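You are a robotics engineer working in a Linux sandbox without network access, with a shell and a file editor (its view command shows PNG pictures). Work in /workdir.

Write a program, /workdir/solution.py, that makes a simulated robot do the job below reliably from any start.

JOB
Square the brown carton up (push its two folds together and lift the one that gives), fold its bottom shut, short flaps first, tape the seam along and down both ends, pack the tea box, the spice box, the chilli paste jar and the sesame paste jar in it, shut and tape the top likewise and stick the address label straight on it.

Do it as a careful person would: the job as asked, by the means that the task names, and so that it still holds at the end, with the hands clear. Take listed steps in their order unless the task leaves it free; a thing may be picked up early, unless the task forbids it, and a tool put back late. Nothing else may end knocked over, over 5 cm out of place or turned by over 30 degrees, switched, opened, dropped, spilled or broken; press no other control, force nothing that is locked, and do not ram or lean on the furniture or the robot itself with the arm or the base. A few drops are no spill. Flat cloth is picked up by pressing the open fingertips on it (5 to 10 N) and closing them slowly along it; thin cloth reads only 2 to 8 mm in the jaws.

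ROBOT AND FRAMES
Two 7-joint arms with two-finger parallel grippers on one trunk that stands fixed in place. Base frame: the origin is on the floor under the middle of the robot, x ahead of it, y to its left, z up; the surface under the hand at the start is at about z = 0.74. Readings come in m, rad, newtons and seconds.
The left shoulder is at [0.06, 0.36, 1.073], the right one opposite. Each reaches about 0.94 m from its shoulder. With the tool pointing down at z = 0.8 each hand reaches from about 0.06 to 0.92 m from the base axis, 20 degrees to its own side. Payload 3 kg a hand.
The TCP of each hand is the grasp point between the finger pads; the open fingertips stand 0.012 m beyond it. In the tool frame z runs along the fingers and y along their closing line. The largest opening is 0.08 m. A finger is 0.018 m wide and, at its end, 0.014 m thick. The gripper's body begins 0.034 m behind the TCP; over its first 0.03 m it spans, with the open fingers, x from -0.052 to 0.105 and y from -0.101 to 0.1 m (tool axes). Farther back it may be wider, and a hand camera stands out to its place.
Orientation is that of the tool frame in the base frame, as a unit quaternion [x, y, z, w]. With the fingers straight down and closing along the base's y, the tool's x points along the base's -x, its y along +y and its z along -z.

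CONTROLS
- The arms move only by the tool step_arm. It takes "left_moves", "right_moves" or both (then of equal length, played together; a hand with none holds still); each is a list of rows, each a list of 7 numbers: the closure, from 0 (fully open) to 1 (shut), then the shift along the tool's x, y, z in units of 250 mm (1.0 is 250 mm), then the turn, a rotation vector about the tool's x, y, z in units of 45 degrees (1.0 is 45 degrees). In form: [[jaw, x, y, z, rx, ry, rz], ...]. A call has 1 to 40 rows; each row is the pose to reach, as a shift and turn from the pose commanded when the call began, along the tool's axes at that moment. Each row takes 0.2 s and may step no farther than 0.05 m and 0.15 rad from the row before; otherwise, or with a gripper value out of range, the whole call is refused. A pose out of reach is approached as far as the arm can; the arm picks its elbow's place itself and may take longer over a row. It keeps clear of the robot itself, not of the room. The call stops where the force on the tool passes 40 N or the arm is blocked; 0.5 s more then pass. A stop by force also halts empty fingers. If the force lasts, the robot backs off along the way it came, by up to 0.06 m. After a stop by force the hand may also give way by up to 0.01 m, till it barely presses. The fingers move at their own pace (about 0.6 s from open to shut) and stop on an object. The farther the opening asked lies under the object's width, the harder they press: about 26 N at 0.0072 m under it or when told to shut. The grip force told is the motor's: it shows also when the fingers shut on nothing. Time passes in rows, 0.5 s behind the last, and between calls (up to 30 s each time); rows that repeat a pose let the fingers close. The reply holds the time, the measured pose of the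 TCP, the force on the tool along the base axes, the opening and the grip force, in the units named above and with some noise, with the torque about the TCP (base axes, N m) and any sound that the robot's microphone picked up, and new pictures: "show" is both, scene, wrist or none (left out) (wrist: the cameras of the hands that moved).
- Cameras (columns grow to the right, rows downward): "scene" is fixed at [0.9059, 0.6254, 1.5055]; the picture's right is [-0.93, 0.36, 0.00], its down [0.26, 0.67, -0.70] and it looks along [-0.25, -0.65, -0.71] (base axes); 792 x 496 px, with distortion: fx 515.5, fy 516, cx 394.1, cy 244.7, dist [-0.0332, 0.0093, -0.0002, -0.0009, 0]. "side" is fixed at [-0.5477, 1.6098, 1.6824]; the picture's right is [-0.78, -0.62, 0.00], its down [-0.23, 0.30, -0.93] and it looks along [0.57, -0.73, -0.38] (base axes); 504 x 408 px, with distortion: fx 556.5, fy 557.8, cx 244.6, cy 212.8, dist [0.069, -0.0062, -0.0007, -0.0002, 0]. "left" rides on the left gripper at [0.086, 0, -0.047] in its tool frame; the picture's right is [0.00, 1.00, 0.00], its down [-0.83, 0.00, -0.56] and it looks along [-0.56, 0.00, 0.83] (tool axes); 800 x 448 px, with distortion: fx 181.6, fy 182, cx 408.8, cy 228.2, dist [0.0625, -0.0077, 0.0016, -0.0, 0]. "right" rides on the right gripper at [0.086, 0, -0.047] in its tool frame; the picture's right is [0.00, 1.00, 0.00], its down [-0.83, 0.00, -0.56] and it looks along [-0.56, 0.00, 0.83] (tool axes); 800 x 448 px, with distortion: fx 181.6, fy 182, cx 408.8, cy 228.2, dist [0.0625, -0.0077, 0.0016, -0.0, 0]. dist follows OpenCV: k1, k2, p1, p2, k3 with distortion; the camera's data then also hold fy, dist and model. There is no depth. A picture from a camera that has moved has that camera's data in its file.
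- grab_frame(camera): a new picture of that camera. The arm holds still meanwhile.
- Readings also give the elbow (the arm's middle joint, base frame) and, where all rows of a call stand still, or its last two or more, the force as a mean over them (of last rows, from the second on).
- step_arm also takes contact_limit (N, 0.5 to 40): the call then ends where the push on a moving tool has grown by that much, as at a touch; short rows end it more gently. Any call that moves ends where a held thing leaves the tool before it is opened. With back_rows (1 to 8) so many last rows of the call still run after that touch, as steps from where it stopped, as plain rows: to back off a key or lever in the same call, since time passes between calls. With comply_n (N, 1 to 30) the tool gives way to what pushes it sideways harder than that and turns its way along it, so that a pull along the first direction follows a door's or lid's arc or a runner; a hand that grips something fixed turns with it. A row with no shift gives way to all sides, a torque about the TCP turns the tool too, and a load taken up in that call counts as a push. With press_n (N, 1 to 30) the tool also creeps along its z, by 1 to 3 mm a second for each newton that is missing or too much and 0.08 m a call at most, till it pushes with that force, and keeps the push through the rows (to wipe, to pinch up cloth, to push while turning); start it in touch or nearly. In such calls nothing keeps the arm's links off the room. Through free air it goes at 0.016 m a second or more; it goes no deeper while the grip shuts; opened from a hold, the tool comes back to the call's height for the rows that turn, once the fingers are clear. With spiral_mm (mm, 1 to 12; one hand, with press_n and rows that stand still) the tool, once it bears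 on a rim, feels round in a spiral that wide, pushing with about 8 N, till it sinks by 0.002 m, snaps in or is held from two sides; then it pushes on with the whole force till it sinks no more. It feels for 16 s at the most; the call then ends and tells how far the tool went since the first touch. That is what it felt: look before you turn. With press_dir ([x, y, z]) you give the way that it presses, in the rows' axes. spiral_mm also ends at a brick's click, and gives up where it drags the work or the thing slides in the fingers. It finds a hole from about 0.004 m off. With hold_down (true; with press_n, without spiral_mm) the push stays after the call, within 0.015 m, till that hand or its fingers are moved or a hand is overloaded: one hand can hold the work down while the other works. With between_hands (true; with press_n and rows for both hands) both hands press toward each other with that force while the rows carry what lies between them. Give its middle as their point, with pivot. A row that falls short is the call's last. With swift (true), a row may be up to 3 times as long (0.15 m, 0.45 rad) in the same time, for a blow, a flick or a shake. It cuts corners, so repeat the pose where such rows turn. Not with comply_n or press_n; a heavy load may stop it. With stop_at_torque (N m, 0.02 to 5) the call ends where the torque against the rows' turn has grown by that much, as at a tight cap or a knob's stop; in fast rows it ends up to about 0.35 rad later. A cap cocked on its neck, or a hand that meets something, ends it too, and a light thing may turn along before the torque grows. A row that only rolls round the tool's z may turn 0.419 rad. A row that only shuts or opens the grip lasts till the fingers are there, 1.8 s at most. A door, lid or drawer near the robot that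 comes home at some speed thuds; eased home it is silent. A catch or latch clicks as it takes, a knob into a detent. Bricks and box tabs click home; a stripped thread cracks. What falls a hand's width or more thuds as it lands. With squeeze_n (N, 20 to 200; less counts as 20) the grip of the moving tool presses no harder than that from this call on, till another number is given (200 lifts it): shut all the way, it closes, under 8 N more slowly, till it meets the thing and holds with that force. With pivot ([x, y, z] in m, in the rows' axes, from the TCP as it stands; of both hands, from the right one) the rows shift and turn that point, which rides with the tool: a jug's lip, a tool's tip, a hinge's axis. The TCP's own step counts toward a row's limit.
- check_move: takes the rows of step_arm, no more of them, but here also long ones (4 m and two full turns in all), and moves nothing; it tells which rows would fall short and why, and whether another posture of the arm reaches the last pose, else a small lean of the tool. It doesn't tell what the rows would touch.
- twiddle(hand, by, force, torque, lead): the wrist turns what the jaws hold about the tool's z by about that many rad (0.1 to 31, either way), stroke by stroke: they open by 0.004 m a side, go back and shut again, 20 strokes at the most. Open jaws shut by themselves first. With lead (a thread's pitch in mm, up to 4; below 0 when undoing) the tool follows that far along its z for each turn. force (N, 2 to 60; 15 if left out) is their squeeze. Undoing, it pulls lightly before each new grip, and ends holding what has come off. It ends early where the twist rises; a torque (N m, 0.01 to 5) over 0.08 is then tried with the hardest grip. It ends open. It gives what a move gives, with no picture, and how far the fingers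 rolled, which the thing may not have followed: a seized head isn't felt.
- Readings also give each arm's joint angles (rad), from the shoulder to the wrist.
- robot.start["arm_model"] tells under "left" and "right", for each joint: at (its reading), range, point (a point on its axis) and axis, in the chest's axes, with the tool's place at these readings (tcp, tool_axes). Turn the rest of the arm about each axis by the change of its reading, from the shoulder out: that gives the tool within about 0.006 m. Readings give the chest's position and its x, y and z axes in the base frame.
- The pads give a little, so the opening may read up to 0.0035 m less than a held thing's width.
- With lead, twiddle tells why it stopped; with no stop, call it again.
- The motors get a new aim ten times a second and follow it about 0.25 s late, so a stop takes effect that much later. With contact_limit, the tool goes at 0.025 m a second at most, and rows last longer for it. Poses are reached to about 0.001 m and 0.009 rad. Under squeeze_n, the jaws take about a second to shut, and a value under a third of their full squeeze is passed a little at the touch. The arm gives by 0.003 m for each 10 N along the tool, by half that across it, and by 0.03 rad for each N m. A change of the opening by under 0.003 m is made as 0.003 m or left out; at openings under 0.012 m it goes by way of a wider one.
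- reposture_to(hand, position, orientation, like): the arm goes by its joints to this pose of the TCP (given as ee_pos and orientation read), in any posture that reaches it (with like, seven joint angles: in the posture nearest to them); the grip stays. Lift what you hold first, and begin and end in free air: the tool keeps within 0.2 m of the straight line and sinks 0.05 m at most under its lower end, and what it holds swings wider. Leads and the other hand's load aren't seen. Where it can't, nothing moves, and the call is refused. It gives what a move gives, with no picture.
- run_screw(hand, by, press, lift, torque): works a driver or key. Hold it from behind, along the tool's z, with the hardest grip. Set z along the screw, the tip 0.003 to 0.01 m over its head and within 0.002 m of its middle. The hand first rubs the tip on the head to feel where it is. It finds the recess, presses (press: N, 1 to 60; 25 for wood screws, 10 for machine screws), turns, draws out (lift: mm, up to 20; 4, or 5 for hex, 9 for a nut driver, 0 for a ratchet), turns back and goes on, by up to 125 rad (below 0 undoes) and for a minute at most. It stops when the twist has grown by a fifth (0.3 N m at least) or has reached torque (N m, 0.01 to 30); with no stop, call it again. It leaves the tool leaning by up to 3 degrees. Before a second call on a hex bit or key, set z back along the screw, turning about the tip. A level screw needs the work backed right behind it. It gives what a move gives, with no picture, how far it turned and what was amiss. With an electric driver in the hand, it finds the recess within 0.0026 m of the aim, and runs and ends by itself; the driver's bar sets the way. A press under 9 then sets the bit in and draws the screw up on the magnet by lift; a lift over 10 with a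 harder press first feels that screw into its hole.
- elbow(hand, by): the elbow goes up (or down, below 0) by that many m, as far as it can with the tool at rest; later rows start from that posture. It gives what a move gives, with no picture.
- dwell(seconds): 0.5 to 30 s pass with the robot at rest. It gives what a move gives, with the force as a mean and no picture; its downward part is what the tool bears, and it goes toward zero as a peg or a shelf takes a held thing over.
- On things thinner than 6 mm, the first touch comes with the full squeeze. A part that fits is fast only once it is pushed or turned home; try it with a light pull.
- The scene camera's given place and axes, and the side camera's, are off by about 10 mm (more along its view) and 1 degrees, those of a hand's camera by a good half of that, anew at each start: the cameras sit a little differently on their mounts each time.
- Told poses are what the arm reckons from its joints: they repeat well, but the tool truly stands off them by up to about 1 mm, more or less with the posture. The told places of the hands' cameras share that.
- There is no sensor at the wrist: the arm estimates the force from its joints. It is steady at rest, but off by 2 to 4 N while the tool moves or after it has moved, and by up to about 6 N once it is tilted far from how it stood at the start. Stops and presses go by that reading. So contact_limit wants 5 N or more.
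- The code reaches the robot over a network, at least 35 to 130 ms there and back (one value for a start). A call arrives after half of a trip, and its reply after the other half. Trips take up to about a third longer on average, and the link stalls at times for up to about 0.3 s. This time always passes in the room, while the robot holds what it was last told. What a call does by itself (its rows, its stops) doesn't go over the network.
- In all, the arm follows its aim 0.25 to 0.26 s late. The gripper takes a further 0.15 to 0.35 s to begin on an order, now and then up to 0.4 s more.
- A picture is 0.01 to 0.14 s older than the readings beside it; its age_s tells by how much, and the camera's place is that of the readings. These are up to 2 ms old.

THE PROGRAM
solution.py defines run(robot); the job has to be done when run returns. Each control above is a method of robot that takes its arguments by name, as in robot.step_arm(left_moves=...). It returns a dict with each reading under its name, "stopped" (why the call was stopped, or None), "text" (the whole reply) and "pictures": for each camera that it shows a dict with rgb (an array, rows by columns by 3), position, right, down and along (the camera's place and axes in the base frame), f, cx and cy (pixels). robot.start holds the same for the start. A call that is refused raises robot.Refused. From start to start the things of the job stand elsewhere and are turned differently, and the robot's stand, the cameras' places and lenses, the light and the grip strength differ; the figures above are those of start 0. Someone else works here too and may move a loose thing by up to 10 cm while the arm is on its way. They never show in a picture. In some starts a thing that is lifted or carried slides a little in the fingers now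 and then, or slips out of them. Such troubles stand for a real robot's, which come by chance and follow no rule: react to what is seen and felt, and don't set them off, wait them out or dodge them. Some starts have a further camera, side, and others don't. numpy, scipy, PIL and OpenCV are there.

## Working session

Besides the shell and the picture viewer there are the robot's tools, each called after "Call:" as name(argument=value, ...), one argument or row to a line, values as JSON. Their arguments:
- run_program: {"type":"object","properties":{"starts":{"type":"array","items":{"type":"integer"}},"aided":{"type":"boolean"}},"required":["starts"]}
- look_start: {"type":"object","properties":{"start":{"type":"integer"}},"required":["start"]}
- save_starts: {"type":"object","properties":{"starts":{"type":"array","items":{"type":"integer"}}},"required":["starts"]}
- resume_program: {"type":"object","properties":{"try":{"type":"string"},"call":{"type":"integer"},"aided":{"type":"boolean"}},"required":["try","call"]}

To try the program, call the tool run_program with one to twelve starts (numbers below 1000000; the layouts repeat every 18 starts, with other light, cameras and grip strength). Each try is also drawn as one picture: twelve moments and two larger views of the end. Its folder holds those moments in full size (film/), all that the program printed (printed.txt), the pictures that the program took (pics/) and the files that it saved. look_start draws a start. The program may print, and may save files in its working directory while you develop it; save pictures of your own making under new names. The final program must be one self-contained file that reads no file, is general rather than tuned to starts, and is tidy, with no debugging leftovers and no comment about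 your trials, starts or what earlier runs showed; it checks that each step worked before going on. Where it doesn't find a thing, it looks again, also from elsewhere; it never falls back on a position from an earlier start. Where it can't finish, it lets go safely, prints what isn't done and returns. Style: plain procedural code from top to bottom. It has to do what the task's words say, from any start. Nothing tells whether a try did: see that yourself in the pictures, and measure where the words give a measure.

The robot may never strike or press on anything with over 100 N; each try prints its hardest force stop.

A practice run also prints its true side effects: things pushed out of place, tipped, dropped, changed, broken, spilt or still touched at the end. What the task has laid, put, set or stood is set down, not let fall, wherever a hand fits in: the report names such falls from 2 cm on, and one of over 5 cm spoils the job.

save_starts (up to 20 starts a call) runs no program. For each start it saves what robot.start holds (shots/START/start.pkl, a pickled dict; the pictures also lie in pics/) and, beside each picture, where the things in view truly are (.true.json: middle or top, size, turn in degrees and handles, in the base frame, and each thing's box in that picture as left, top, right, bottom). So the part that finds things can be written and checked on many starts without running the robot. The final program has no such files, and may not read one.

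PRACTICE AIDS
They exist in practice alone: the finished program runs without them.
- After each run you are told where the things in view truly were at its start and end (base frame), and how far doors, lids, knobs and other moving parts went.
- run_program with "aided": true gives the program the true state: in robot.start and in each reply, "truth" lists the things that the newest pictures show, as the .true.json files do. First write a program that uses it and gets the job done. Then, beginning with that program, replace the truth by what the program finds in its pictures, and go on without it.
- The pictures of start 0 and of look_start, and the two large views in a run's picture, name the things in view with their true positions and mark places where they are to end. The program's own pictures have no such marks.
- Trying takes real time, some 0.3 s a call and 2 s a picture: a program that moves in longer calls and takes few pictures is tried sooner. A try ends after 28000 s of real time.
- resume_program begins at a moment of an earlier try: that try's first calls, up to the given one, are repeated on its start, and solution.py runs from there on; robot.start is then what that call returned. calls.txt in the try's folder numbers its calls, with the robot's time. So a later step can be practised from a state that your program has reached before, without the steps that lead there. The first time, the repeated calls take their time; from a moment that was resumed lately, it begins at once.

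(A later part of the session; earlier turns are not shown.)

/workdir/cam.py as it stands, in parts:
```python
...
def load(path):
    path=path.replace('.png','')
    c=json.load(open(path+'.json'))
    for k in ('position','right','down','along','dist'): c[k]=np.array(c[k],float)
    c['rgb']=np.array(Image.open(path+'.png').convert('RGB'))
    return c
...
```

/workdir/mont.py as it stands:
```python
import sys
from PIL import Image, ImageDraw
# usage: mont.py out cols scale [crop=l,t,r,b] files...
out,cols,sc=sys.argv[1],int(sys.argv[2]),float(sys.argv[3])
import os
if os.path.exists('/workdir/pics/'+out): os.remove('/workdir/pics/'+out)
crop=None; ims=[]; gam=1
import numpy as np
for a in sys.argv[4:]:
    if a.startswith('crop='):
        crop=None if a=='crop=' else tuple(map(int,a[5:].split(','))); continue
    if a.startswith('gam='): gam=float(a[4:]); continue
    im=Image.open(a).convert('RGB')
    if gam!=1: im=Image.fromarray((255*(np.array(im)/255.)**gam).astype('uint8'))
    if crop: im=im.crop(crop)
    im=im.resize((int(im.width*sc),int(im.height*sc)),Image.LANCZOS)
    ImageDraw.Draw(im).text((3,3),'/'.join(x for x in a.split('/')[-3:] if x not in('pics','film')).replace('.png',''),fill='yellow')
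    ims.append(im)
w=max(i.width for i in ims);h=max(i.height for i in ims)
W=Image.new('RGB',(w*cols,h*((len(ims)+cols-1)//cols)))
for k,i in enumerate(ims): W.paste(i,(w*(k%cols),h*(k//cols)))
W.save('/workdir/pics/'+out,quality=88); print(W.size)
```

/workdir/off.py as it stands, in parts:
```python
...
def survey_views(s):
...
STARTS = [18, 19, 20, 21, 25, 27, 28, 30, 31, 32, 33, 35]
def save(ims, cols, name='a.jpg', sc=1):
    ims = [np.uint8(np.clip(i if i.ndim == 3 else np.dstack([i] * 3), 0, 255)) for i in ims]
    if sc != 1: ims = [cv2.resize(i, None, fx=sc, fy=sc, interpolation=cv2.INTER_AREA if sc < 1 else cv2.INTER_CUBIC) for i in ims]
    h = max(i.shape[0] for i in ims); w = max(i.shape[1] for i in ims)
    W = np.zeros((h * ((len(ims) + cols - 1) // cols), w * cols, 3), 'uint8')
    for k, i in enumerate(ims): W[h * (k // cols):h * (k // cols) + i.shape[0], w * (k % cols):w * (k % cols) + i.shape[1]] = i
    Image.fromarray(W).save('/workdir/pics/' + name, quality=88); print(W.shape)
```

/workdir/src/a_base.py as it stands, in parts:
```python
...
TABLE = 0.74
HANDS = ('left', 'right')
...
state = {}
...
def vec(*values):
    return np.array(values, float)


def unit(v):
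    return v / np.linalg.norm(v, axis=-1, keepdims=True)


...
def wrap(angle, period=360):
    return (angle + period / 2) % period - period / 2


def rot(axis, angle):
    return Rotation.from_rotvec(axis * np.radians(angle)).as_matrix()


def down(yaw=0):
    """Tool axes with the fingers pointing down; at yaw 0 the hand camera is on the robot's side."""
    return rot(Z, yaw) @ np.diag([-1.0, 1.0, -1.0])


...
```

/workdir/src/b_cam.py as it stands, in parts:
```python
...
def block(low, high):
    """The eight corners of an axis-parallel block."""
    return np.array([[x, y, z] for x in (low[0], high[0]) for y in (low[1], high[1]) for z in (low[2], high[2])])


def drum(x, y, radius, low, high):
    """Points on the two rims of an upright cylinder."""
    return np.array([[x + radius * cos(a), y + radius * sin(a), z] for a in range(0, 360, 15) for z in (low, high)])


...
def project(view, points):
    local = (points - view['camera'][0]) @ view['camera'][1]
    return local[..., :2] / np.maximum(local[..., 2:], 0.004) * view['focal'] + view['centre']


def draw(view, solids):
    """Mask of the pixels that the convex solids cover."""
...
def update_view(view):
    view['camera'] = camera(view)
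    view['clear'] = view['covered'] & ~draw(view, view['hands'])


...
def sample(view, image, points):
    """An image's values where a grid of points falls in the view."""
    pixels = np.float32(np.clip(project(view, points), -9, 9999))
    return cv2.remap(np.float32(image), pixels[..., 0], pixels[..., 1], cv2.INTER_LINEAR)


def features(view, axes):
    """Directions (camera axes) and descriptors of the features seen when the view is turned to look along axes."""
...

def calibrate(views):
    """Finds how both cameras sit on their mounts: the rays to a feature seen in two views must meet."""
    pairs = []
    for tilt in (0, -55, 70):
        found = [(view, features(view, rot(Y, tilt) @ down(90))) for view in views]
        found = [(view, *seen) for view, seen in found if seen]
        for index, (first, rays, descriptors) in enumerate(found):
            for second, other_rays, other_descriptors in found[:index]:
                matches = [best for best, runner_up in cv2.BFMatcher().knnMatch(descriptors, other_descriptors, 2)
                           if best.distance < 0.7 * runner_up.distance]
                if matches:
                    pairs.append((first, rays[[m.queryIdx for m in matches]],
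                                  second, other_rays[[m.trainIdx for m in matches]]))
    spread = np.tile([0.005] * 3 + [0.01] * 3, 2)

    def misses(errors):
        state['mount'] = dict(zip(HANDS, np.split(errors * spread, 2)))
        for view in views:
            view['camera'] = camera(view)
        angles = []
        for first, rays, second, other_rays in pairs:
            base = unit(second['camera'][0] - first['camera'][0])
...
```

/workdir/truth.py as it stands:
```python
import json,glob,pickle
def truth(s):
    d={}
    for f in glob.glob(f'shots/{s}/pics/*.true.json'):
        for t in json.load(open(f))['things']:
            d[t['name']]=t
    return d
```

```bash
cd /workdir; cat > t2.py <<'EOF'
exec(open('/workdir/off.py').read())
from truth import truth
M = pickle.load(open('mounts.pkl', 'rb'))
def pl(t, pts, dy=0): return pts @ rot(Z, t['yaw'] + dy).T + vec(*t['centre'][:2], TABLE)
D = {}
for s in STARTS:
    views, T = survey_views(s); state['mount'] = M[s]
    T = {**truth(s % 18), **T}
    S = {'carton': pl(T['brown carton'], block((-.12, -.25, .01), (.12, .1, .01)), 90),
         'tea': pl(T['tea box'], block((-.035, -.024, 0), (.035, .024, .075))), 'spice': pl(T['spice box'], block((-.031, -.02, 0), (.031, .02, .07))),
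         'chilli': pl(T['chilli paste jar'], drum(0, 0, .026, 0, .06)), 'sesame': pl(T['sesame paste jar'], drum(0, 0, .025, 0, .052)),
         'lid': pl(T['chilli paste jar'], drum(0, 0, .026, .062, .074)), 'lid2': pl(T['sesame paste jar'], drum(0, 0, .025, .054, .066)),
         'label': pl(T['address label'], block((-.038, -.057, .075), (.038, .057, .075))),
         'handle': pl(T['red tape gun'], block((-.15, -.027, .015), (-.04, -.007, .043))),
         'roll': pl(T['red tape gun'], drum(.037, .01, .052, .005, .053)), 'hub': pl(T['red tape gun'], drum(.037, .01, .038, .053, .058)),
         'green': block((.56, .5, TABLE), (.75, .8, TABLE))}
    for h in HANDS:
        vs = [v for v in views[2:] if v['hand'] == h]; px = []
        for v in vs:
            update_view(v); p = v['rgb'][draw(v, [block((.55, -.4, TABLE), (.75, .2, TABLE))]) & v['clear']] + 0.
            p = p[np.ptp(p, axis=1) < .25 * p.max(1)]; px.append(p); v['w'] = np.median(p) if len(p) else np.nan
        px = np.vstack(px); wb = np.median(px / px[:, 1:2], 0); print(s, h, wb, [round(v['w']) for v in vs if v['w'] == v['w']], end=' | ' if h == 'left' else '\n')
        for v in vs:
            if v['w'] != v['w']: continue
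            m = {k: draw(v, [p]) for k, p in S.items()}; im = cv2.GaussianBlur(np.float32(v['rgb']), (0, 0), .7) / wb + 4
            for k in m:
                o = np.any([m[j] for j in m if j != k and (k, j) not in (('lid', 'chilli'), ('lid2', 'sesame'), ('hub', 'roll'))], 0)
                mm = cv2.erode(np.uint8(m[k] & ~o & v['clear']), np.ones((4, 4))) > 0
                p = im[mm][::7]; D.setdefault(k, []).append(np.c_[np.log(p[:, 0] / p[:, 1]), np.log(p[:, 1] / p[:, 2]), p.max(1) / v['w']])
for k, l in D.items():
    a = np.vstack(l); print('%-7s' % k, *[np.round(np.percentile(a[:, i], [2, 15, 50, 85, 98]), 2) for i in range(3)])
EOF
python3 t2.py 2>&1 | grep -v Warn
```

```text
18 left [1.0748 1.     0.9545] [112, 92, 87, 112, 78] | 18 right [1.1034 1.     0.9341] [89, 77, 74, 68, 69]
19 left [1.0088 1.     1.0625] [103, 102, 93, 109, 96] | 19 right [1.0112 1.     1.0515] [101, 91, 95, 94, 93]
20 left [1.08  1.    0.973] [81, 79, 76, 91, 75] | 20 right [0.9787 1.     1.0154] [80, 68, 69, 87, 69]
21 left [1.0536 1.     0.9636] [124, 105, 105, 140, 110] | 21 right [1.0534 1.     0.9538] [119, 118, 108, 122, 110]
25 left [1.0222 1.     1.0361] [75, 65, 60, 81, 69] | 25 right [1.1099 1.     0.9859] [83, 74, 70, 85, 72]
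27 left [1.1111 1.     0.95  ] [92, 97, 80, 104, 77] | 27 right [1.0805 1.     0.9659] [104, 84, 81, 78, 74]
28 left [0.9855 1.     0.9861] [97, 91, 92, 103, 74] | 28 right [1.07   1.     0.9383] [93, 87, 78, 81, 71]
30 left [1.0534 1.     1.0087] [128, 109, 103, 122, 111] | 30 right [1.0496 1.     0.9633] [118, 108, 108, 112, 99]
31 left [0.9813 1.     1.0283] [101, 103, 93, 103, 93] | 31 right [1.0673 1.     1.    ] [94, 100, 99, 106, 99]
32 left [1.068  1.     0.9519] [93, 83, 85, 100, 77] | 32 right [1.087  1.     0.9538] [91, 72, 79, 72, 70]
33 left [1.066  1.     0.9551] [118, 121, 102, 127, 102] | 33 right [1.0702 1.     0.9417] [121, 109, 125, 140, 102]
35 left [1.0317 1.     1.    ] [96, 96, 89, 109, 77] | 35 right [1.0421 1.     0.977 ] [85, 88, 78, 73, 79]
carton  [0.2  0.21 0.23 0.24 0.47] [0.29 0.32 0.34 0.36 0.38] [0.79 0.96 1.18 1.43 1.64]
tea     [-0.63 -0.52 -0.39 -0.21 -0.02] [0.02 0.15 0.26 0.33 0.4 ] [0.41 0.55 0.81 1.1  1.31]
spice   [0.07 0.21 0.26 0.3  0.36] [0.11 0.52 0.87 1.1  1.46] [0.59 0.84 1.36 1.93 2.35]
chilli  [0.13 0.32 0.74 1.2  1.4 ] [-0.06  0.01  0.12  0.22  0.34] [0.35 0.52 0.72 0.97 1.27]
sesame  [-0.04  0.    0.04  0.1   0.17] [-0.13 -0.06  0.01  0.12  0.25] [0.18 0.23 0.31 0.49 0.86]
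lid     [-0.06  0.03  0.14  0.17  0.22] [0.03 0.33 0.54 0.63 0.72] [0.71 0.95 1.37 2.51 3.25]
lid2    [-0.06  0.07  0.15  0.17  0.21] [0.07 0.38 0.57 0.63 0.7 ] [0.75 0.95 1.31 2.22 3.1 ]
label   [-0.    0.01  0.02  0.03  0.04] [0.01 0.03 0.04 0.06 0.07] [0.98 1.43 1.9  2.25 2.48]
handle  [0.71 0.86 1.02 1.09 1.15] [0.02 0.07 0.1  0.14 0.18] [0.61 0.73 0.92 1.27 1.38]
roll    [0.27 0.38 0.42 0.45 0.48] [0.29 0.57 0.75 0.85 0.95] [0.55 0.67 0.87 1.28 1.65]
hub     [0.56 0.88 1.03 1.1  1.24] [0.07 0.12 0.16 0.27 0.71] [0.82 1.06 1.23 1.48 1.74]
green   [-0.15 -0.13 -0.1  -0.09 -0.08] [-0.06 -0.03  0.03  0.05  0.06] [1.33 1.48 1.76 2.06 2.33]
```

```bash
cd /workdir; cat > src/c_see.py <<'EOF'


# ---------------------------------------------------------------- finding things

# Ranges of log(red / green), log(green / blue) and brightness, all relative to the grey table top.
COLOURS = {
    'brown': ((0.15, 0.33), (0.20, 0.48), (0.3, 9)),
    'green': ((-2, -0.2), (0.08, 2), (0, 9)),
    'yellow': ((0.12, 0.36), (0.68, 3), (0.4, 9)),
    'gold': ((-0.03, 0.21), (0.38, 0.80), (0.6, 9)),
    'glare': ((-0.12, 0.2), (0.0, 0.8), (2.4, 9)),
    'red': ((0.55, 3), (-0.3, 0.45), (0.2, 9)),
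    'orange': ((0.31, 0.56), (0.48, 1.2), (0.2, 9)),
    'black': ((-0.2, 0.25), (-0.3, 0.3), (-1, 0.48)),
    'white': ((-0.05, 0.09), (-0.04, 0.13), (1.35, 9)),
    'table': ((-0.18, 0.09), (-0.15, 0.14), (0.45, 9)),
}


def balance(views):
    """Takes each camera's colour cast and brightness from the grey table ahead of the robot."""
    state['grey'] = {}
    for hand in HANDS:
        pixels = np.vstack([view['rgb'][draw(view, [block((0.55, -0.4, TABLE), (0.75, 0.2, TABLE))]) & view['clear']]
                            for view in views if view['hand'] == hand]) + 1.0
        pixels = pixels[np.ptp(pixels, axis=1) < 0.3 * pixels.max(1)]
        state['grey'][hand] = np.median(pixels / pixels[:, 1:2], 0) * np.median(pixels[:, 1])


def likeness(view, colours):
    """For each pixel, from 0 to 1, how well it fits any of the named colours."""
    if colours not in view:
        image = cv2.GaussianBlur(np.float32(view['rgb'] / state['grey'][view['hand']]), (0, 0), 0.7) + 0.04
        values = np.log(image[..., 0] / image[..., 1]), np.log(image[..., 1] / image[..., 2]), image.max(2)
        view[colours] = np.max([np.min([np.clip(0.5 + np.minimum(value - low, high - value) / soft, 0, 1)
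                                        for value, (low, high), soft in zip(values, COLOURS[name], (0.06, 0.1, 0.3))], 0)
                                for name in colours.split()], 0)
    return view[colours]


def agreement(views, colours, points):
    """The mean likeness of a grid of points over the views that see them."""
    total = sum(sample(view, likeness(view, colours) * view['clear'], points) for view in views)
    return (total + 0.03) / (sum(sample(view, view['clear'], points) for view in views) + 0.1)


def level_grid(xs, ys, height):
    return np.stack([*np.meshgrid(xs, ys, indexing='ij'), np.full((len(xs), len(ys)), TABLE + height)], -1)


def placed(points, pose):
    """Points of a thing that stands on the table at pose (x, y, yaw)."""
    return np.asarray(points) @ rot(Z, pose[2]).T + vec(pose[0], pose[1], TABLE)


def search(views, probes, around, reach, yaws, step=0.004):
    """The pose within reach at which every probe (colours, points of the thing) shows its colours, and its score."""
    margin = int(max(np.linalg.norm(points[:, :2], axis=1).max() for _, points in probes) / step) + 2
    xs, ys = (around[i] + step * np.arange(-int(reach / step) - margin, int(reach / step) + margin + 1) for i in (0, 1))
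    layers = {(colours, height): agreement(views, colours, level_grid(xs, ys, height))
              for colours, points in probes for height in set(points[:, 2].round(3))}
    size, best = len(xs) - 2 * margin, (None, -1)
    for yaw in yaws:
        score = 1
        for colours, points in probes:
            cells = np.rint(points @ rot(Z, yaw).T / step).astype(int) + margin
            score = score * sum(layers[colours, height][i:i + size, j:j + size]
                                for (i, j, _), height in zip(cells, points[:, 2].round(3))) / len(points)
        score = cv2.GaussianBlur(score, (0, 0), 1) ** (1 / len(probes))
        if score.max() > best[1]:
            i, j = np.unravel_index(score.argmax(), score.shape)
            best = vec(xs[i + margin], ys[j + margin], yaw), score.max()
    return best


def find_outline(view, solids, colours, span):
    """Follows the solids' outline and looks up to span pixels across it for the edge at which the colours end.

    Returns the edge points as rows (two corner numbers, share between them, normal, pixel) and how many were tried.
    """
    corners, spots, first = project(view, np.vstack(solids)), [], 0
    for solid in solids:
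        hull = first + cv2.convexHull(np.float32(corners[first:first + len(solid)]), returnPoints=False)[:, 0]
        for i, j in zip(hull, np.roll(hull, -1)):
            length = np.linalg.norm(corners[j] - corners[i])
            if 0.7 < length < 1500:
                count = int(length / 4) + 1
                spots += [(i, j, (k + 0.5) / count, *((corners[j] - corners[i])[::-1] * [1, -1] / length)) for k in range(count)]
        first += len(solid)
    if not spots:
        return np.zeros((0, 7)), 0
    spots = np.array(spots)
    middle = corners[spots[:, 0].astype(int)] * (1 - spots[:, 2:3]) + corners[spots[:, 1].astype(int)] * spots[:, 2:3]
    offsets = np.arange(-span - 4, span + 4.1, 0.5)
    line = np.float32(np.clip(middle[:, None] + offsets[:, None] * spots[:, None, 3:5], -9, 9999))
    covered, clear, like, rgb = (cv2.remap(np.float32(image), line[..., 0], line[..., 1], cv2.INTER_LINEAR)
                                 for image in (draw(view, solids), view['clear'], likeness(view, colours), view['rgb']))
    tried = (covered[:, (offsets >= 2.5) & (offsets <= 4)].max(1) < 0.5) & (clear[:, abs(offsets) < 5].min(1) > 0.9)
    ends = cv2.filter2D(like, -1, np.array([[1] * 6 + [0] * 5 + [-1] * 6]) / 6)
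    slope = np.linalg.norm(cv2.filter2D(rgb, -1, np.array([[1, 2, 2, 0, -2, -2, -1]]) / 5), axis=2)
    peak = (slope >= np.roll(slope, 1, 1)) & (slope > np.roll(slope, -1, 1)) & (abs(offsets) <= span) & (ends > 0.35)
    score = peak * ends * np.sqrt(slope) / (1 + (offsets / span) ** 2)
    found = np.flatnonzero(tried & (score.max(1) > 0))
    best = score[found].argmax(1)
    before, at, after = (slope[found, best + k] for k in (-1, 0, 1))
    shift = offsets[best] + 0.25 * (before - after) / (before - 2 * at + after - 1e-9)
    return np.column_stack([spots[found], middle[found] + shift[:, None] * spots[found, 3:5]]), tried.sum()


def fit(views, shape, colours, guess, spread, spans=(10, 6, 3, 3)):
    """Adjusts the values given to shape() till its outline lies on the edges seen.

    Returns the values and the share of the outline that the pictures confirm.
    """
    guess, spread, change, share = vec(*guess), vec(*spread), np.zeros(len(guess)), 0
    for span in spans:
        edges = [find_outline(view, shape(guess + change * spread), colours, span) for view in views]

        def misses(trial):
            points, gaps = np.vstack(shape(guess + trial * spread)), []
            for view, (edge, _) in zip(views, edges):
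                a, b = project(view, points)[edge[:, :2].T.astype(int)]
                gaps.append(((a + (b - a) * edge[:, 2:3] - edge[:, 5:]) * edge[:, 3:5]).sum(1))
            return np.concatenate([trial, *gaps])

        result = least_squares(misses, change, loss='cauchy', f_scale=span / 3, max_nfev=15)
        change = result.x
        share = (abs(result.fun[len(guess):]) < 2).sum() / max(20, sum(tried for _, tried in edges))
    return guess + change * spread, share
EOF
cat > src/d_things.py <<'EOF'


# Goods: length, width (across which they are gripped), height, and the colours of the body and of the top.
GOODS = {
    'tea box': (0.070, 0.048, 0.075, 'green', 'green'),
    'spice box': (0.062, 0.040, 0.070, 'yellow', 'yellow'),
    'chilli paste jar': (0.054, 0.054, 0.074, 'red', 'gold glare'),
    'sesame paste jar': (0.052, 0.052, 0.066, 'black', 'gold glare'),
}


def good_solid(name):
    length, width, height = GOODS[name][:3]
    if length == width:
        return drum(0, 0, width / 2, 0, height)
    return block((-length / 2, -width / 2, 0), (length / 2, width / 2, height))


def find_good(views, name, around, reach):
    """Pose of one of the goods, its length along the yaw, or None."""
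    length, width, height, body, top = GOODS[name]
    solid = good_solid(name)
    probes = [(top, solid[1::2] * [0.75, 0.75, 1]), (body, solid[1::2] * [0.7, 0.7, 0.15])]
    pose, score = search(views, probes, around, reach, [0] if length == width else range(0, 180, 10), 0.003)
    pose, share = fit(views, lambda values: [placed(solid, values)], f'{body} {top}', pose, (0.02, 0.02, 20), (8, 5, 3, 3))
    state['note'] = score, share
    return pose if score > 0.3 and share > 0.35 else None


def find_flat(views, around, reach):
    """Pose of the flat carton's middle; at yaw 0 its bottom flaps point at the robot."""
    inside = level_grid(np.linspace(-0.118, 0.118, 6), np.linspace(-0.173, 0.173, 8), 0.01).reshape(-1, 3)
    pose, score = search(views, [('brown', inside)], around, reach, range(-90, 90, 3))
    writing = level_grid(np.linspace(-0.02, 0.03, 20), np.linspace(-0.13, -0.02, 40), 0.0125)
    redness = [1 - agreement(views, 'brown', placed(writing, pose + [0, 0, turn])).mean() for turn in (0, 180)]
    pose[2] = wrap(pose[2] + 180 * np.argmax(redness))
    sheets = [block((-0.126, -0.03, 0), (0.126, 0.18, 0.0033)), block((-0.122, -0.18, 0.003), (0.122, -0.03, 0.006)),
              block((-0.122, 0.03, 0.007), (0.122, 0.18, 0.009)), block((-0.126, -0.18, 0.009), (0.126, 0.03, 0.0125))]
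    pose, share = fit(views, lambda values: [placed(sheet, values) for sheet in sheets], 'brown', pose, (0.02, 0.02, 10))
    state['note'] = score, share, *redness
    return pose if score > 0.6 and share > 0.4 else None


GUN = [block((-0.153, -0.028, 0.013), (-0.035, -0.006, 0.045)), drum(0.037, 0.01, 0.053, 0.005, 0.053)]


def find_gun(views, around, reach):
    """Pose of the tape gun lying on its side, its roller toward the yaw."""
    probes = [('red', level_grid(np.linspace(-0.145, -0.045, 8), [-0.022, -0.012], 0.035).reshape(-1, 3)),
              ('orange', drum(0.037, 0.01, 0.047, 0.05, 0.05))]
    pose, score = search(views, probes, around, reach, range(-180, 180, 3))
    pose, share = fit(views, lambda values: [placed(part, values) for part in GUN], 'red orange', pose, (0.02, 0.02, 10))
    state['note'] = score, share
    return pose if score > 0.4 and share > 0.35 else None


def find_label(views, around, reach):
    """Pose of the label on its feeder; the end that overhangs points against the yaw."""
    probes = [('white', level_grid(np.linspace(-0.052, 0.052, 7), [-0.033, 0, 0.033], 0.075).reshape(-1, 3)),
              ('black', level_grid(np.linspace(-0.02, 0.075, 5), [-0.052, 0.052], 0.06).reshape(-1, 3))]
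    pose, score = search(views, probes, around, reach, range(-180, 180, 4), 0.003)
    sheet = block((-0.057, -0.038, 0.075), (0.057, 0.038, 0.075))[::2]
    pose, share = fit(views, lambda values: [placed(sheet, values)], 'white', pose, (0.02, 0.02, 10), (6, 4, 3))
    state['note'] = score, share
    return pose if score > 0.4 and share > 0.35 else None


def find_table_edge(views, y):
    """The x at which the table begins, near this y."""
    xs = np.arange(0.2, 0.75, 0.004)
    share = agreement(views, 'table', level_grid(xs, y + np.arange(-0.3, 0.3, 0.004), 0)).mean(1)
    rise = np.convolve(share, [1] * 4 + [0.0] + [-1] * 4, 'same') + np.convolve(share, [0.3] * 12 + [0] + [-0.3] * 12, 'same')
    return xs[12 + rise[12:-12].argmax()]
EOF
python3 - <<'EOF'
s=open('/workdir/src/b_cam.py').read()
a=s.index("    spread = np.tile")
s=s[:a]+'''    index = {id(view): number for number, view in enumerate(views)}
    firsts, seconds = (np.concatenate([[index[id(pair[k])]] * len(pair[1]) for pair in pairs]) for k in (0, 2))
    state['matches'] = firsts, np.vstack([pair[1] for pair in pairs]), seconds, np.vstack([pair[3] for pair in pairs])
'''
a=s.index("def calibrate")
s=s[:a]+'''def match_features(views):
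    """Features seen in two views, as arrays of both views' numbers and of both directions."""
    numbers, directions = [], []
    for tilt in (0, -55, 70):
        found = [(number, *seen) for number, view in enumerate(views) if (seen := features(view, rot(Y, tilt) @ down(90)))]
        for count, (first, rays, descriptors) in enumerate(found):
            for second, other_rays, other_descriptors in found[:count]:
                for best, runner_up in cv2.BFMatcher().knnMatch(descriptors, other_descriptors, 2):
                    if best.distance < 0.7 * runner_up.distance:
                        numbers.append((first, second))
                        directions.append((rays[best.queryIdx], other_rays[best.trainIdx]))
    return np.array(numbers), np.array(directions)


def calibrate(views, matches, flat=None):
    """Finds how both cameras sit on their mounts.

    The two rays to a feature must meet and, where the flat carton's pose is given, its print must lie at its true height.
    """
    numbers, directions = matches
    spread = np.tile([0.005] * 3 + [0.01] * 3, 2)

    def meet(errors):
        state['mount'] = dict(zip(HANDS, np.split(errors * spread, 2)))
        places, axes = (np.array(part)[numbers] for part in zip(*map(camera, views)))
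        a, b = np.einsum('nkij,nkj->kni', axes, directions)
        base, normal = places[:, 1] - places[:, 0], np.cross(a, b)
        angles = (normal * unit(base)).sum(1) / np.sqrt(2.02 - (a * unit(base)).sum(1) ** 2 - (b * unit(base)).sum(1) ** 2)
        depth = (np.cross(base, b) * normal).sum(1) / ((normal ** 2).sum(1) + 1e-9)
        return angles, places[:, 0] + a * depth[:, None], np.linalg.norm(normal, axis=1)

    def misses(errors):
        angles, points, _ = meet(errors)
        return np.concatenate([angles, 1.5 * (points[printed, 2] - TABLE - 0.0125), errors * 0.0007])

    errors = np.concatenate([state['mount'][hand] for hand in HANDS]) / spread
    angles, points, parallax = meet(errors)
    printed = np.zeros(len(angles), bool)
    if flat is not None:
        local = (points - placed([0, -0.075, 0.0125], flat)) @ rot(Z, flat[2])
        printed = (abs(local) < [0.045, 0.08, 0.025]).all(1) & (abs(angles) < 0.004) & (parallax > 0.3)
    for scale in (0.01, 0.004, 0.002):
        errors = least_squares(misses, errors, loss='cauchy', f_scale=scale, max_nfev=30).x
    state['note'] = printed.sum(), np.median(points[printed, 2]) if printed.any() else 0, np.median(meet(errors)[1][printed, 2]) if printed.any() else 0
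    meet(errors)
    for view in views:
        update_view(view)
'''
open('/workdir/src/b_cam.py','w').write(s)
EOF
cat > t3.py <<'EOF'
exec(open('/workdir/off.py').read())
from truth import truth
M = {}
def err(p, t, dy=0, per=360, off=(0, 0, 0)):
    n = '(' + ' '.join('%.0f' % (100 * x) for x in state['note']) + ')'
    if p is None: return 'NONE' + n
    c = placed(off, [*t['centre'][:2], t['yaw'] + dy])
    return '%.1f,%.1f,%.1f' % ((p[0] - c[0]) * 1000, (p[1] - c[1]) * 1000, wrap(p[2] - t['yaw'] - dy, per)) + n
for s in STARTS:
    views, T = survey_views(s); t = time.time(); views = views[2:]
    T = {**truth(s % 18), **T}
    m = match_features(views); calibrate(views, m); balance(views)
    flat = find_flat(views, (.62, -.05), .3); calibrate(views, m, flat); n = state['note']
    M[s] = dict(state['mount'])
    o = [err(find_flat(views, flat, .01), T['brown carton'], 90, off=(0, -.075, 0))]
    for g in GOODS: o.append(err(find_good(views, g, (.65, .1), .42), T[g], per=180 if 'box' in g else .001))
    o.append(err(find_gun(views, (.62, -.4), .3), T['red tape gun']))
    o.append(err(find_label(views, (.8, -.35), .3), T['address label'], 90))
    print(s, '%.0fs' % (time.time() - t), n[0], np.round(n[1:], 4), *o, '%.3f %.3f' % (find_table_edge(views, .1), find_table_edge(views, .65)), flush=True)
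pickle.dump(M, open('mounts.pkl', 'wb'))
EOF
python3 t3.py
```

```text
Traceback (most recent call last):
  File "/workdir/t3.py", line 15, in <module>
    o = [err(find_flat(views, flat, .01), T['brown carton'], 90, off=(0, -.075, 0))]
             ~~~~~~~~~^^^^^^^^^^^^^^^^^^
  File "/workdir/src/d_things.py", line 33, in find_flat
    pose, score = search(views, [('brown', inside)], around, reach, range(-90, 90, 3))
                  ~~~~~~^^^^^^^^^^^^^^^^^^^^^^^^^^^^^^^^^^^^^^^^^^^^^^^^^^^^^^^^^^^^^^
  File "/workdir/src/c_see.py", line 59, in search
    xs, ys = (around[i] + step * np.arange(-int(reach / step) - margin, int(reach / step) + margin + 1) for i in (0, 1))
    ^^^^^^
  File "/workdir/src/c_see.py", line 59, in <genexpr>
    xs, ys = (around[i] + step * np.arange(-int(reach / step) - margin, int(reach / step) + margin + 1) for i in (0, 1))
              ~~~~~~^^^
TypeError: 'NoneType' object is not subscriptable
```

```bash
cd /workdir; cat >> off.py <<'EOF'
def overlay(view, solids, colours, span=4, pad=25, size=400):
    e, n = find_outline(view, solids, colours, span)
    p = project(view, np.vstack(solids)); lo = np.clip(p.min(0) - pad, 0, [790, 440]).astype(int); hi = np.clip(p.max(0) + pad, lo + 8, [800, 448]).astype(int)
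    k = size / max(hi - lo)
    im = cv2.resize(np.uint8(255 * (view['rgb'][lo[1]:hi[1], lo[0]:hi[0]] / 255) ** .75 * (.6 + .4 * view['clear'][lo[1]:hi[1], lo[0]:hi[0], None])), None, fx=k, fy=k, interpolation=cv2.INTER_CUBIC)
    f = lambda q: np.int32((q - lo + .5) * k)
    for s in solids: cv2.polylines(im, [cv2.convexHull(f(project(view, s)))], True, (0, 255, 255), 1)
    for q in e[:, 5:]: cv2.circle(im, tuple(map(int, f(q))), 2, (255, 0, 255), -1)
    return im
EOF
python3 - <<'EOF'
exec(open('/workdir/off.py').read())
M = pickle.load(open('mounts.pkl', 'rb'))
views, T = survey_views(18); state['mount'] = M[18]; views = views[2:]
for v in views: update_view(v)
balance(views)
print(find_flat(views, (.62, -.05), .3), state['note'])
t=T['tea box']; sol=[placed(good_solid('tea box'),[*t['centre'][:2],t['yaw']])]
print([(len(e),n) for e,n in (find_outline(v,sol,'green',5) for v in views)])
EOF
```

```text
None (np.float32(0.30278385), np.float64(0.0038461538461538464), np.float32(0.70324576), np.float32(0.70000005))
[(26, np.int64(30)), (37, np.int64(37)), (45, np.int64(55)), (29, np.int64(29)), (18, np.int64(32)), (85, np.int64(89)), (40, np.int64(57)), (29, np.int64(29)), (29, np.int64(37)), (51, np.int64(51))]
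```

```bash
cd /workdir; python3 - <<'EOF'
exec(open('/workdir/off.py').read())
M = pickle.load(open('mounts.pkl', 'rb'))
views, T = survey_views(18); state['mount'] = M[18]; views = views[2:]
for v in views: update_view(v)
balance(views); print(state['grey'])
v=views[1]; g=level_grid([.65,.66],[0,.01],.01)
print(project(v,g)[0,0], sample(v,v['rgb'],g)[0,0], sample(v,likeness(v,'brown'),g), sample(v,v['clear'],g), agreement(views,'brown',g))
print(level_grid(np.linspace(-0.118, 0.118, 6), np.linspace(-0.173, 0.173, 8), 0.01).reshape(-1, 3)[0])
EOF
```

```text
{'left': array([96.6667, 90.    , 85.9091]), 'right': array([82.6923, 75.    , 70.1087])}
[514.2199 199.224 ] [121.1709  86.9521  56.7812] [[1. 1.]
 [1. 1.]] [[1. 1.]
 [1. 1.]] [[0.9931 0.9931]
 [0.9931 0.9931]]
[-0.118 -0.173  0.75 ]
```

```bash
cd /workdir; sed -i 's/np.full((len(xs), len(ys)), TABLE + height)/np.full((len(xs), len(ys)), height)/; s/level_grid(xs, ys, height))$/level_grid(xs, ys, TABLE + height))/' src/c_see.py; sed -i 's/np.arange(-0.3, 0.3, 0.004), 0))/np.arange(-0.3, 0.3, 0.004), TABLE))/' src/d_things.py; grep -n "level_grid" src/c_see.py; python3 t3.py
```

```text
47:def level_grid(xs, ys, height):
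60:    layers = {(colours, height): agreement(views, colours, level_grid(xs, ys, TABLE + height))
18 12s 437 [0.752  0.7525] -1.0,1.2,-0.5(84 90 53 1) -0.2,0.2,0.5(84 78) 0.6,-0.5,-0.7(52 51) -0.3,0.1,-0.0(57 71) -0.1,0.3,0.0(59 84) -0.9,-1.3,0.1(89 74) -0.5,0.3,179.9(52 99) 0.444 0.444
19 12s 565 [0.7541 0.7525] 0.2,0.5,0.4(85 93 56 1) -1.2,0.5,-0.1(87 84) -1.4,1.0,-0.4(60 64) -0.8,-0.1,-0.0(62 85) -0.4,0.1,-0.0(70 90) 1.0,-0.1,-0.3(88 75) -1.1,0.5,-0.3(59 96) 0.392 0.392
20 12s 342 [0.7524 0.7525] -0.0,0.8,-0.2(86 93 54 1) -0.2,-0.3,0.6(81 85) 0.2,0.0,-0.3(60 72) -0.1,0.3,-0.0(54 57) -0.4,0.5,0.0(63 90) 0.8,-1.1,-0.1(90 78) -1.2,-0.1,179.8(60 100) 0.492 0.496
21 11s 255 [0.7537 0.7526] 0.7,-0.7,0.2(89 94 47 1) -0.1,-0.5,-0.3(77 68) 0.2,0.2,0.2(62 68) 0.2,0.2,0.0(64 72) 0.4,0.4,-0.0(57 80) 1.9,-3.2,0.1(86 69) 1.2,-1.2,0.0(55 98) 0.344 0.340
25 13s 729 [0.7517 0.7525] 0.1,0.2,-0.1(84 89 1 52) -0.2,0.1,0.8(75 79) 0.2,0.4,0.2(70 70) 0.3,0.5,0.0(57 74) 0.0,0.2,-0.0(63 85) 0.4,-2.3,0.1(88 74) 0.3,-0.2,-179.7(46 98) 0.344 0.344
27 13s 341 [0.7535 0.7525] -0.1,0.3,-0.1(85 91 48 1) -0.4,0.2,-0.7(65 57) -0.3,0.2,-0.1(58 62) 0.0,-0.4,0.0(53 69) -0.2,-0.2,0.0(54 74) 1.0,-0.9,0.4(85 71) -0.4,-0.3,179.6(62 99) 0.492 0.492
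28 14s 554 [0.755  0.7526] -0.4,1.4,0.1(84 89 53 1) -1.4,-0.9,0.5(90 87) -0.3,0.1,0.2(57 62) -1.0,-0.8,-0.0(56 82) -0.6,0.3,-0.0(53 80) 1.5,-0.7,-0.5(88 78) -0.1,0.6,-179.9(58 99) 0.392 0.392
30 14s 491 [0.7539 0.7526] 0.3,0.4,0.3(87 93 48 1) -0.2,-0.1,0.7(78 72) -0.3,0.2,1.1(57 59) 0.1,-0.8,-0.0(63 70) -0.1,-0.3,-0.0(65 86) 1.1,-0.9,-0.2(86 70) -0.7,-0.1,0.3(56 96) 0.344 0.344
31 13s 118 [0.7534 0.7526] 0.9,-0.4,-0.0(87 94 53 1) -0.8,0.5,0.5(83 80) -0.6,-0.1,0.8(62 64) -0.3,0.9,-0.0(57 72) -0.1,0.7,-0.0(67 80) 0.8,-2.5,0.8(85 73) 0.6,-0.9,-0.0(55 90) 0.444 0.444
32 12s 565 [0.7542 0.7526] -1.6,0.3,-0.6(86 94 60 1) 0.3,0.5,-0.6(80 87) 0.6,-0.7,0.0(52 52) 0.4,0.5,-0.0(61 80) 1.2,0.3,0.0(52 68) -1.0,-0.9,0.1(89 75) -2.3,-0.8,179.5(57 100) 0.492 0.496
33 15s 504 [0.7538 0.7525] 0.9,-0.9,0.1(84 89 50 1) 0.0,-0.3,-0.8(78 71) 0.4,-0.6,-0.9(41 38) 0.1,-0.9,-0.0(34 48) 0.3,-1.0,-0.0(38 62) 0.6,-2.7,-0.4(88 75) 0.7,-0.6,0.1(55 98) 0.392 0.392
35 15s 358 [0.7527 0.7525] 0.7,1.4,-0.2(85 93 50 1) -0.1,0.7,-0.0(63 63) 0.2,0.9,0.6(45 45) 0.1,1.0,0.0(53 78) 0.8,1.3,0.0(63 79) 0.3,-1.4,-0.3(88 76) 0.5,0.4,180.0(58 100) 0.492 0.496
```

```bash
cd /workdir; cat >> off.py <<'EOF'
def ready(s):
    views, T = survey_views(s); state['mount'] = pickle.load(open('/workdir/mounts.pkl', 'rb'))[s]; views = views[2:]
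    for v in views: update_view(v)
    balance(views)
    from truth import truth
    return views, {**truth(s % 18), **T}
def tp(t, dy=0): return vec(*t['centre'][:2], t['yaw'] + dy)
def abv(v, p):
    c = sample(v, v['rgb'], np.array([[p]]))[0, 0]; i = c / state['grey'][v['hand']] + .04
    return '%d,%d,%d=%.2f %.2f %.1f' % (*c, np.log(i[0] / i[1]), np.log(i[1] / i[2]), i.max())
EOF
python3 - <<'EOF'
exec(open('/workdir/off.py').read())
views, T = ready(33); ims=[]
for g in ('spice box','chilli paste jar'):
    for v in views[0:10:2]: ims.append(overlay(v,[placed(good_solid(g),tp(T[g]))],' '.join(GOODS[g][3:]),pad=10,size=260))
    print([abv(v,placed([0,0,GOODS[g][2]],tp(T[g]))) for v in views])
for i in (1,9,5,0,4): ims.append(overlay(views[i],[placed(p,tp(T['red tape gun'])) for p in GUN],'red orange',pad=10,size=260))
print([abv(v,placed([.03,.05,.06],tp(T['address label'],90))) for v in views])
save(ims,5)
EOF
```

```text
['224,169,86=0.21 0.60 1.9', '221,163,60=0.23 0.89 1.8', '0,0,0=0.00 0.00 0.0', '218,159,50=0.24 1.04 1.8', '219,165,67=0.22 0.81 1.9', '252,190,64=0.21 0.98 2.1', '218,162,62=0.23 0.87 1.9', '232,175,71=0.21 0.80 1.9', '219,165,82=0.21 0.62 1.9', '0,0,0=0.00 0.00 0.0']
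['141,121,71=0.09 0.46 1.2', '163,154,116=-0.01 0.21 1.4', '255,254,186=-0.06 0.26 2.3', '104,83,44=0.16 0.52 0.9', '240,240,217=-0.06 0.06 2.2', '149,122,67=0.13 0.51 1.3', '150,118,58=0.17 0.62 1.3', '122,104,60=0.09 0.46 1.0', '226,209,141=0.01 0.34 2.0', '105,87,52=0.12 0.42 0.9']
['37,36,36=-0.03 -0.06 0.4', '59,57,54=-0.04 0.00 0.5', '35,34,36=-0.03 -0.09 0.4', '69,66,63=-0.02 -0.01 0.6', '32,30,30=0.00 -0.04 0.3', '0,0,0=0.00 0.00 0.0', '33,30,34=0.03 -0.15 0.4', '74,71,69=-0.02 -0.02 0.7', '33,32,34=-0.04 -0.09 0.4', '62,62,58=-0.06 -0.00 0.6']
(780, 1300, 3)
```

View /workdir/pics/a.jpg

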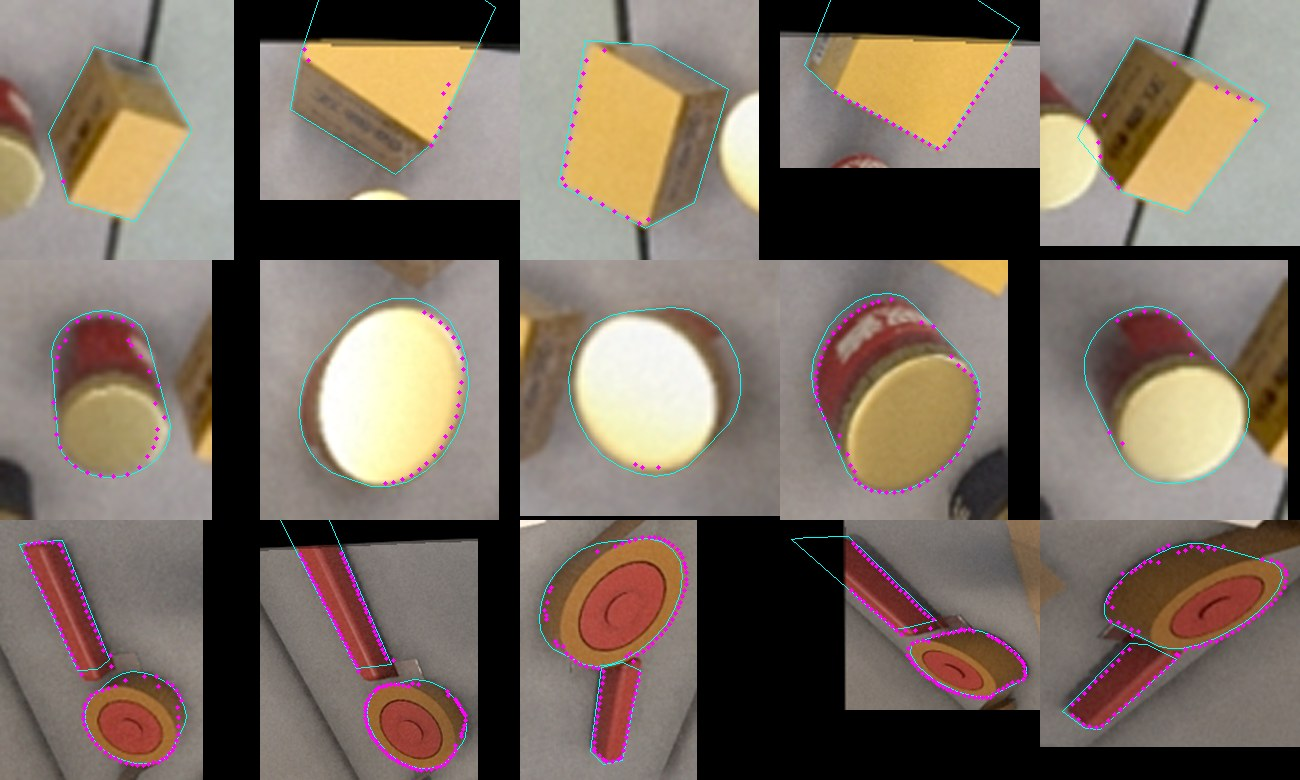

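```bash
cd /workdir; python3 - <<'EOF'
s=open('/workdir/src/c_see.py').read()
a=s.index("COLOURS = {"); b=s.index("}",a)
s=s[:a]+"""COLOURS = {
    'brown': ((0.13, 0.33), (0.19, 0.50), (0.25, 9)),
    'green': ((-2, -0.17), (0.07, 2), (0, 9)),
    'yellow': ((0.14, 0.36), (0.58, 3), (0.4, 9)),
    'gold': ((-0.08, 0.19), (0.20, 0.80), (0.6, 9)),
    'glare': ((-0.15, 0.2), (-0.15, 0.8), (7, 9)),
    'red': ((0.45, 3), (-0.3, 0.4), (0.2, 9)),
    'orange': ((0.29, 0.56), (0.42, 1.2), (0.2, 9)),
    'reddish': ((0.22, 3), (-0.3, 3), (0.2, 9)),
    'yellowish': ((-0.08, 3), (0.19, 3), (0.2, 9)),
    'black': ((-0.2, 0.25), (-0.3, 0.3), (-1, 0.6)),
    'white': ((-0.05, 0.09), (-0.04, 0.13), (1.35, 9)),
    'table': ((-0.18, 0.09), (-0.15, 0.14), (0.45, 9)),
"""+s[b:]
s=s.replace("""        values = np.log(image[..., 0] / image[..., 1]), np.log(image[..., 1] / image[..., 2]), image.max(2)
""","""        brightness = np.where(view['rgb'][..., 1] > 228, 8, image.max(2))
        values = np.log(image[..., 0] / image[..., 1]), np.log(image[..., 1] / image[..., 2]), brightness
""").replace("all relative to the grey table top.","all relative to the grey table top.\n# Overexposed pixels count as brightness 8.")
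open('/workdir/src/c_see.py','w').write(s)
s=open('/workdir/src/d_things.py').read()
s=s.replace("and the colours of the body and of the top.","and the colours of body, top and outline.")
s=s.replace("'green', 'green')","'green', 'green', 'green')").replace("'yellow', 'yellow')","'yellow', 'yellow', 'yellowish')").replace("'red', 'gold glare')","'red', 'gold glare', 'reddish yellowish glare')").replace("'black', 'gold glare')","'black', 'gold glare', 'black yellowish glare')")
s=s.replace("body, top = GOODS","body, top, outline = GOODS").replace("f'{body} {top}'","outline")
s=s.replace("level_grid(np.linspace(-0.02, 0.075, 5), [-0.052, 0.052], 0.06)","level_grid([0.065, 0.075], np.linspace(-0.048, 0.048, 5), 0.04)")
open('/workdir/src/d_things.py','w').write(s)
EOF
cat > t4.py <<'EOF'
exec(open('/workdir/off.py').read())
def gun(v):
    x0,y,hw,z0,z1,ch,rx,ry,R,r0,r1=v
    return [np.vstack([block((x0,y-hw,z0+ch),(-.03,y+hw,z1-ch)),block((x0,y-hw+ch,z0),(-.03,y+hw-ch,z1))]), drum(rx,ry,R,r0,r1)]
A=[];B=[]
for s in STARTS:
    views,T=ready(s); p=tp(T['red tape gun'])
    v,sh=fit(views,lambda v:[placed(x,p) for x in gun(v)],'reddish yellowish',[-.153,-.017,.011,.013,.045,.004,.037,.01,.053,.005,.053],[.005]*11,(4,3,3))
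    A.append([*v*1000,sh*100]); o=[]
    for g in GOODS:
        q=find_good(views,g,(.65,.1),.42); o.append((None if q is None else round(1000*np.linalg.norm(q[:2]-T[g]['centre'][:2])),*[int(100*x) for x in state['note']]))
    q=find_label(views,(.8,-.35),.3); print(s,*o,round(q[2]),round(state['note'][0],2))
print(np.median(A,0).round(1),np.std(A,0).round(1))
EOF
python3 t4.py
```

```text
18 (0, 87, 80) (1, 64, 79) (0, 63, 78) (0, 69, 93) 164 0.66
19 (1, 90, 86) (2, 67, 95) (1, 68, 88) (0, 74, 98) 100 0.76
20 (0, 85, 88) (0, 68, 92) (1, 70, 89) (1, 68, 93) -178 0.74
21 (1, 79, 68) (0, 68, 90) (1, 76, 76) (0, 74, 94) 91 0.75
25 (0, 77, 80) (1, 77, 90) (1, 68, 94) (0, 71, 87) 78 0.61
27 (0, 68, 59) (0, 67, 87) (1, 68, 96) (0, 72, 92) 178 0.75
28 (2, 92, 89) (0, 67, 88) (1, 66, 98) (1, 62, 88) -179 0.69
30 (0, 81, 76) (0, 62, 91) (1, 77, 97) (1, 76, 91) 97 0.75
31 (1, 87, 82) (1, 70, 80) (1, 70, 95) (1, 79, 93) 93 0.73
32 (1, 85, 89) (1, 63, 82) (0, 64, 81) (0, 81, 95) 91 0.76
33 (0, 80, 75) (1, 52, 79) (1, 58, 76) (1, 51, 82) 90 0.69
35 (1, 68, 67) (1, 51, 75) (1, 62, 94) (1, 81, 97) -180 0.73
[-151.2  -17.1   10.6   13.    45.1    3.1   37.     9.5   53.8    3.8   54.1   86. ] [0.8 0.9 1.  0.9 0.6 1.7 0.8 0.8 0.3 2.4 0.4 2. ]
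```

```bash
cd /workdir; python3 - <<'EOF'
s=open('/workdir/src/d_things.py').read()
s=s.replace("('black', level_grid([0.065, 0.075], np.linspace(-0.048, 0.048, 5), 0.04).reshape(-1, 3))","('black white', block((-0.022, -0.05, 0.006), (0.077, 0.05, 0.066)))")
s=s.replace("GUN = [block((-0.153, -0.028, 0.013), (-0.035, -0.006, 0.045)), drum(0.037, 0.01, 0.053, 0.005, 0.053)]",
"""# The tape gun's handle and roll, as it lies on its side.
GUN = [np.vstack([block((-0.151, -0.028, 0.016), (-0.03, -0.006, 0.042)), block((-0.151, -0.025, 0.013), (-0.03, -0.009, 0.045))]),
       drum(0.037, 0.0095, 0.0538, 0.004, 0.054)]""").replace("'red orange', pose","'reddish yellowish', pose")
open('/workdir/src/d_things.py','w').write(s)
EOF
python3 - <<'EOF'
exec(open('/workdir/off.py').read())
ims=[]
for s in STARTS:
    views,T=ready(s)
    q=find_label(views,(.8,-.35),.3); print(s,np.round((q-tp(T['address label'],90))*[1000,1000,1],1),round(state['note'][0],2),end=' ')
    q=find_gun(views,(.6,-.4),.3); print(np.round((q-tp(T['red tape gun']))*[1000,1000,1],1),np.round(state['note'],2))
EOF
python3 mont.py a.jpg 2 1.6 crop=0,80,380,448 runs/026_start30/pics/002_right.png crop=420,80,800,448 runs/026_start30/pics/002_left.png
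```

```text
18 [-0.5  0.3 -0.1] 0.8 [-1.   0.6  0.4] [0.91 0.82]
19 [-1.1  0.5 -0.3] 0.84 [-0.   1.  -0.2] [0.89 0.84]
20 [-1.2 -0.1 -0.2] 0.83 [-0.3  0.3 -0.1] [0.91 0.87]
21 [ 1.2 -1.2  0. ] 0.86 [ 1.  -1.1  0.2] [0.88 0.85]
(1216, 588)Traceback (most recent call last):
  File "<stdin>", line 5, in <module>
TypeError: unsupported operand type(s) for -: 'NoneType' and 'float'
```

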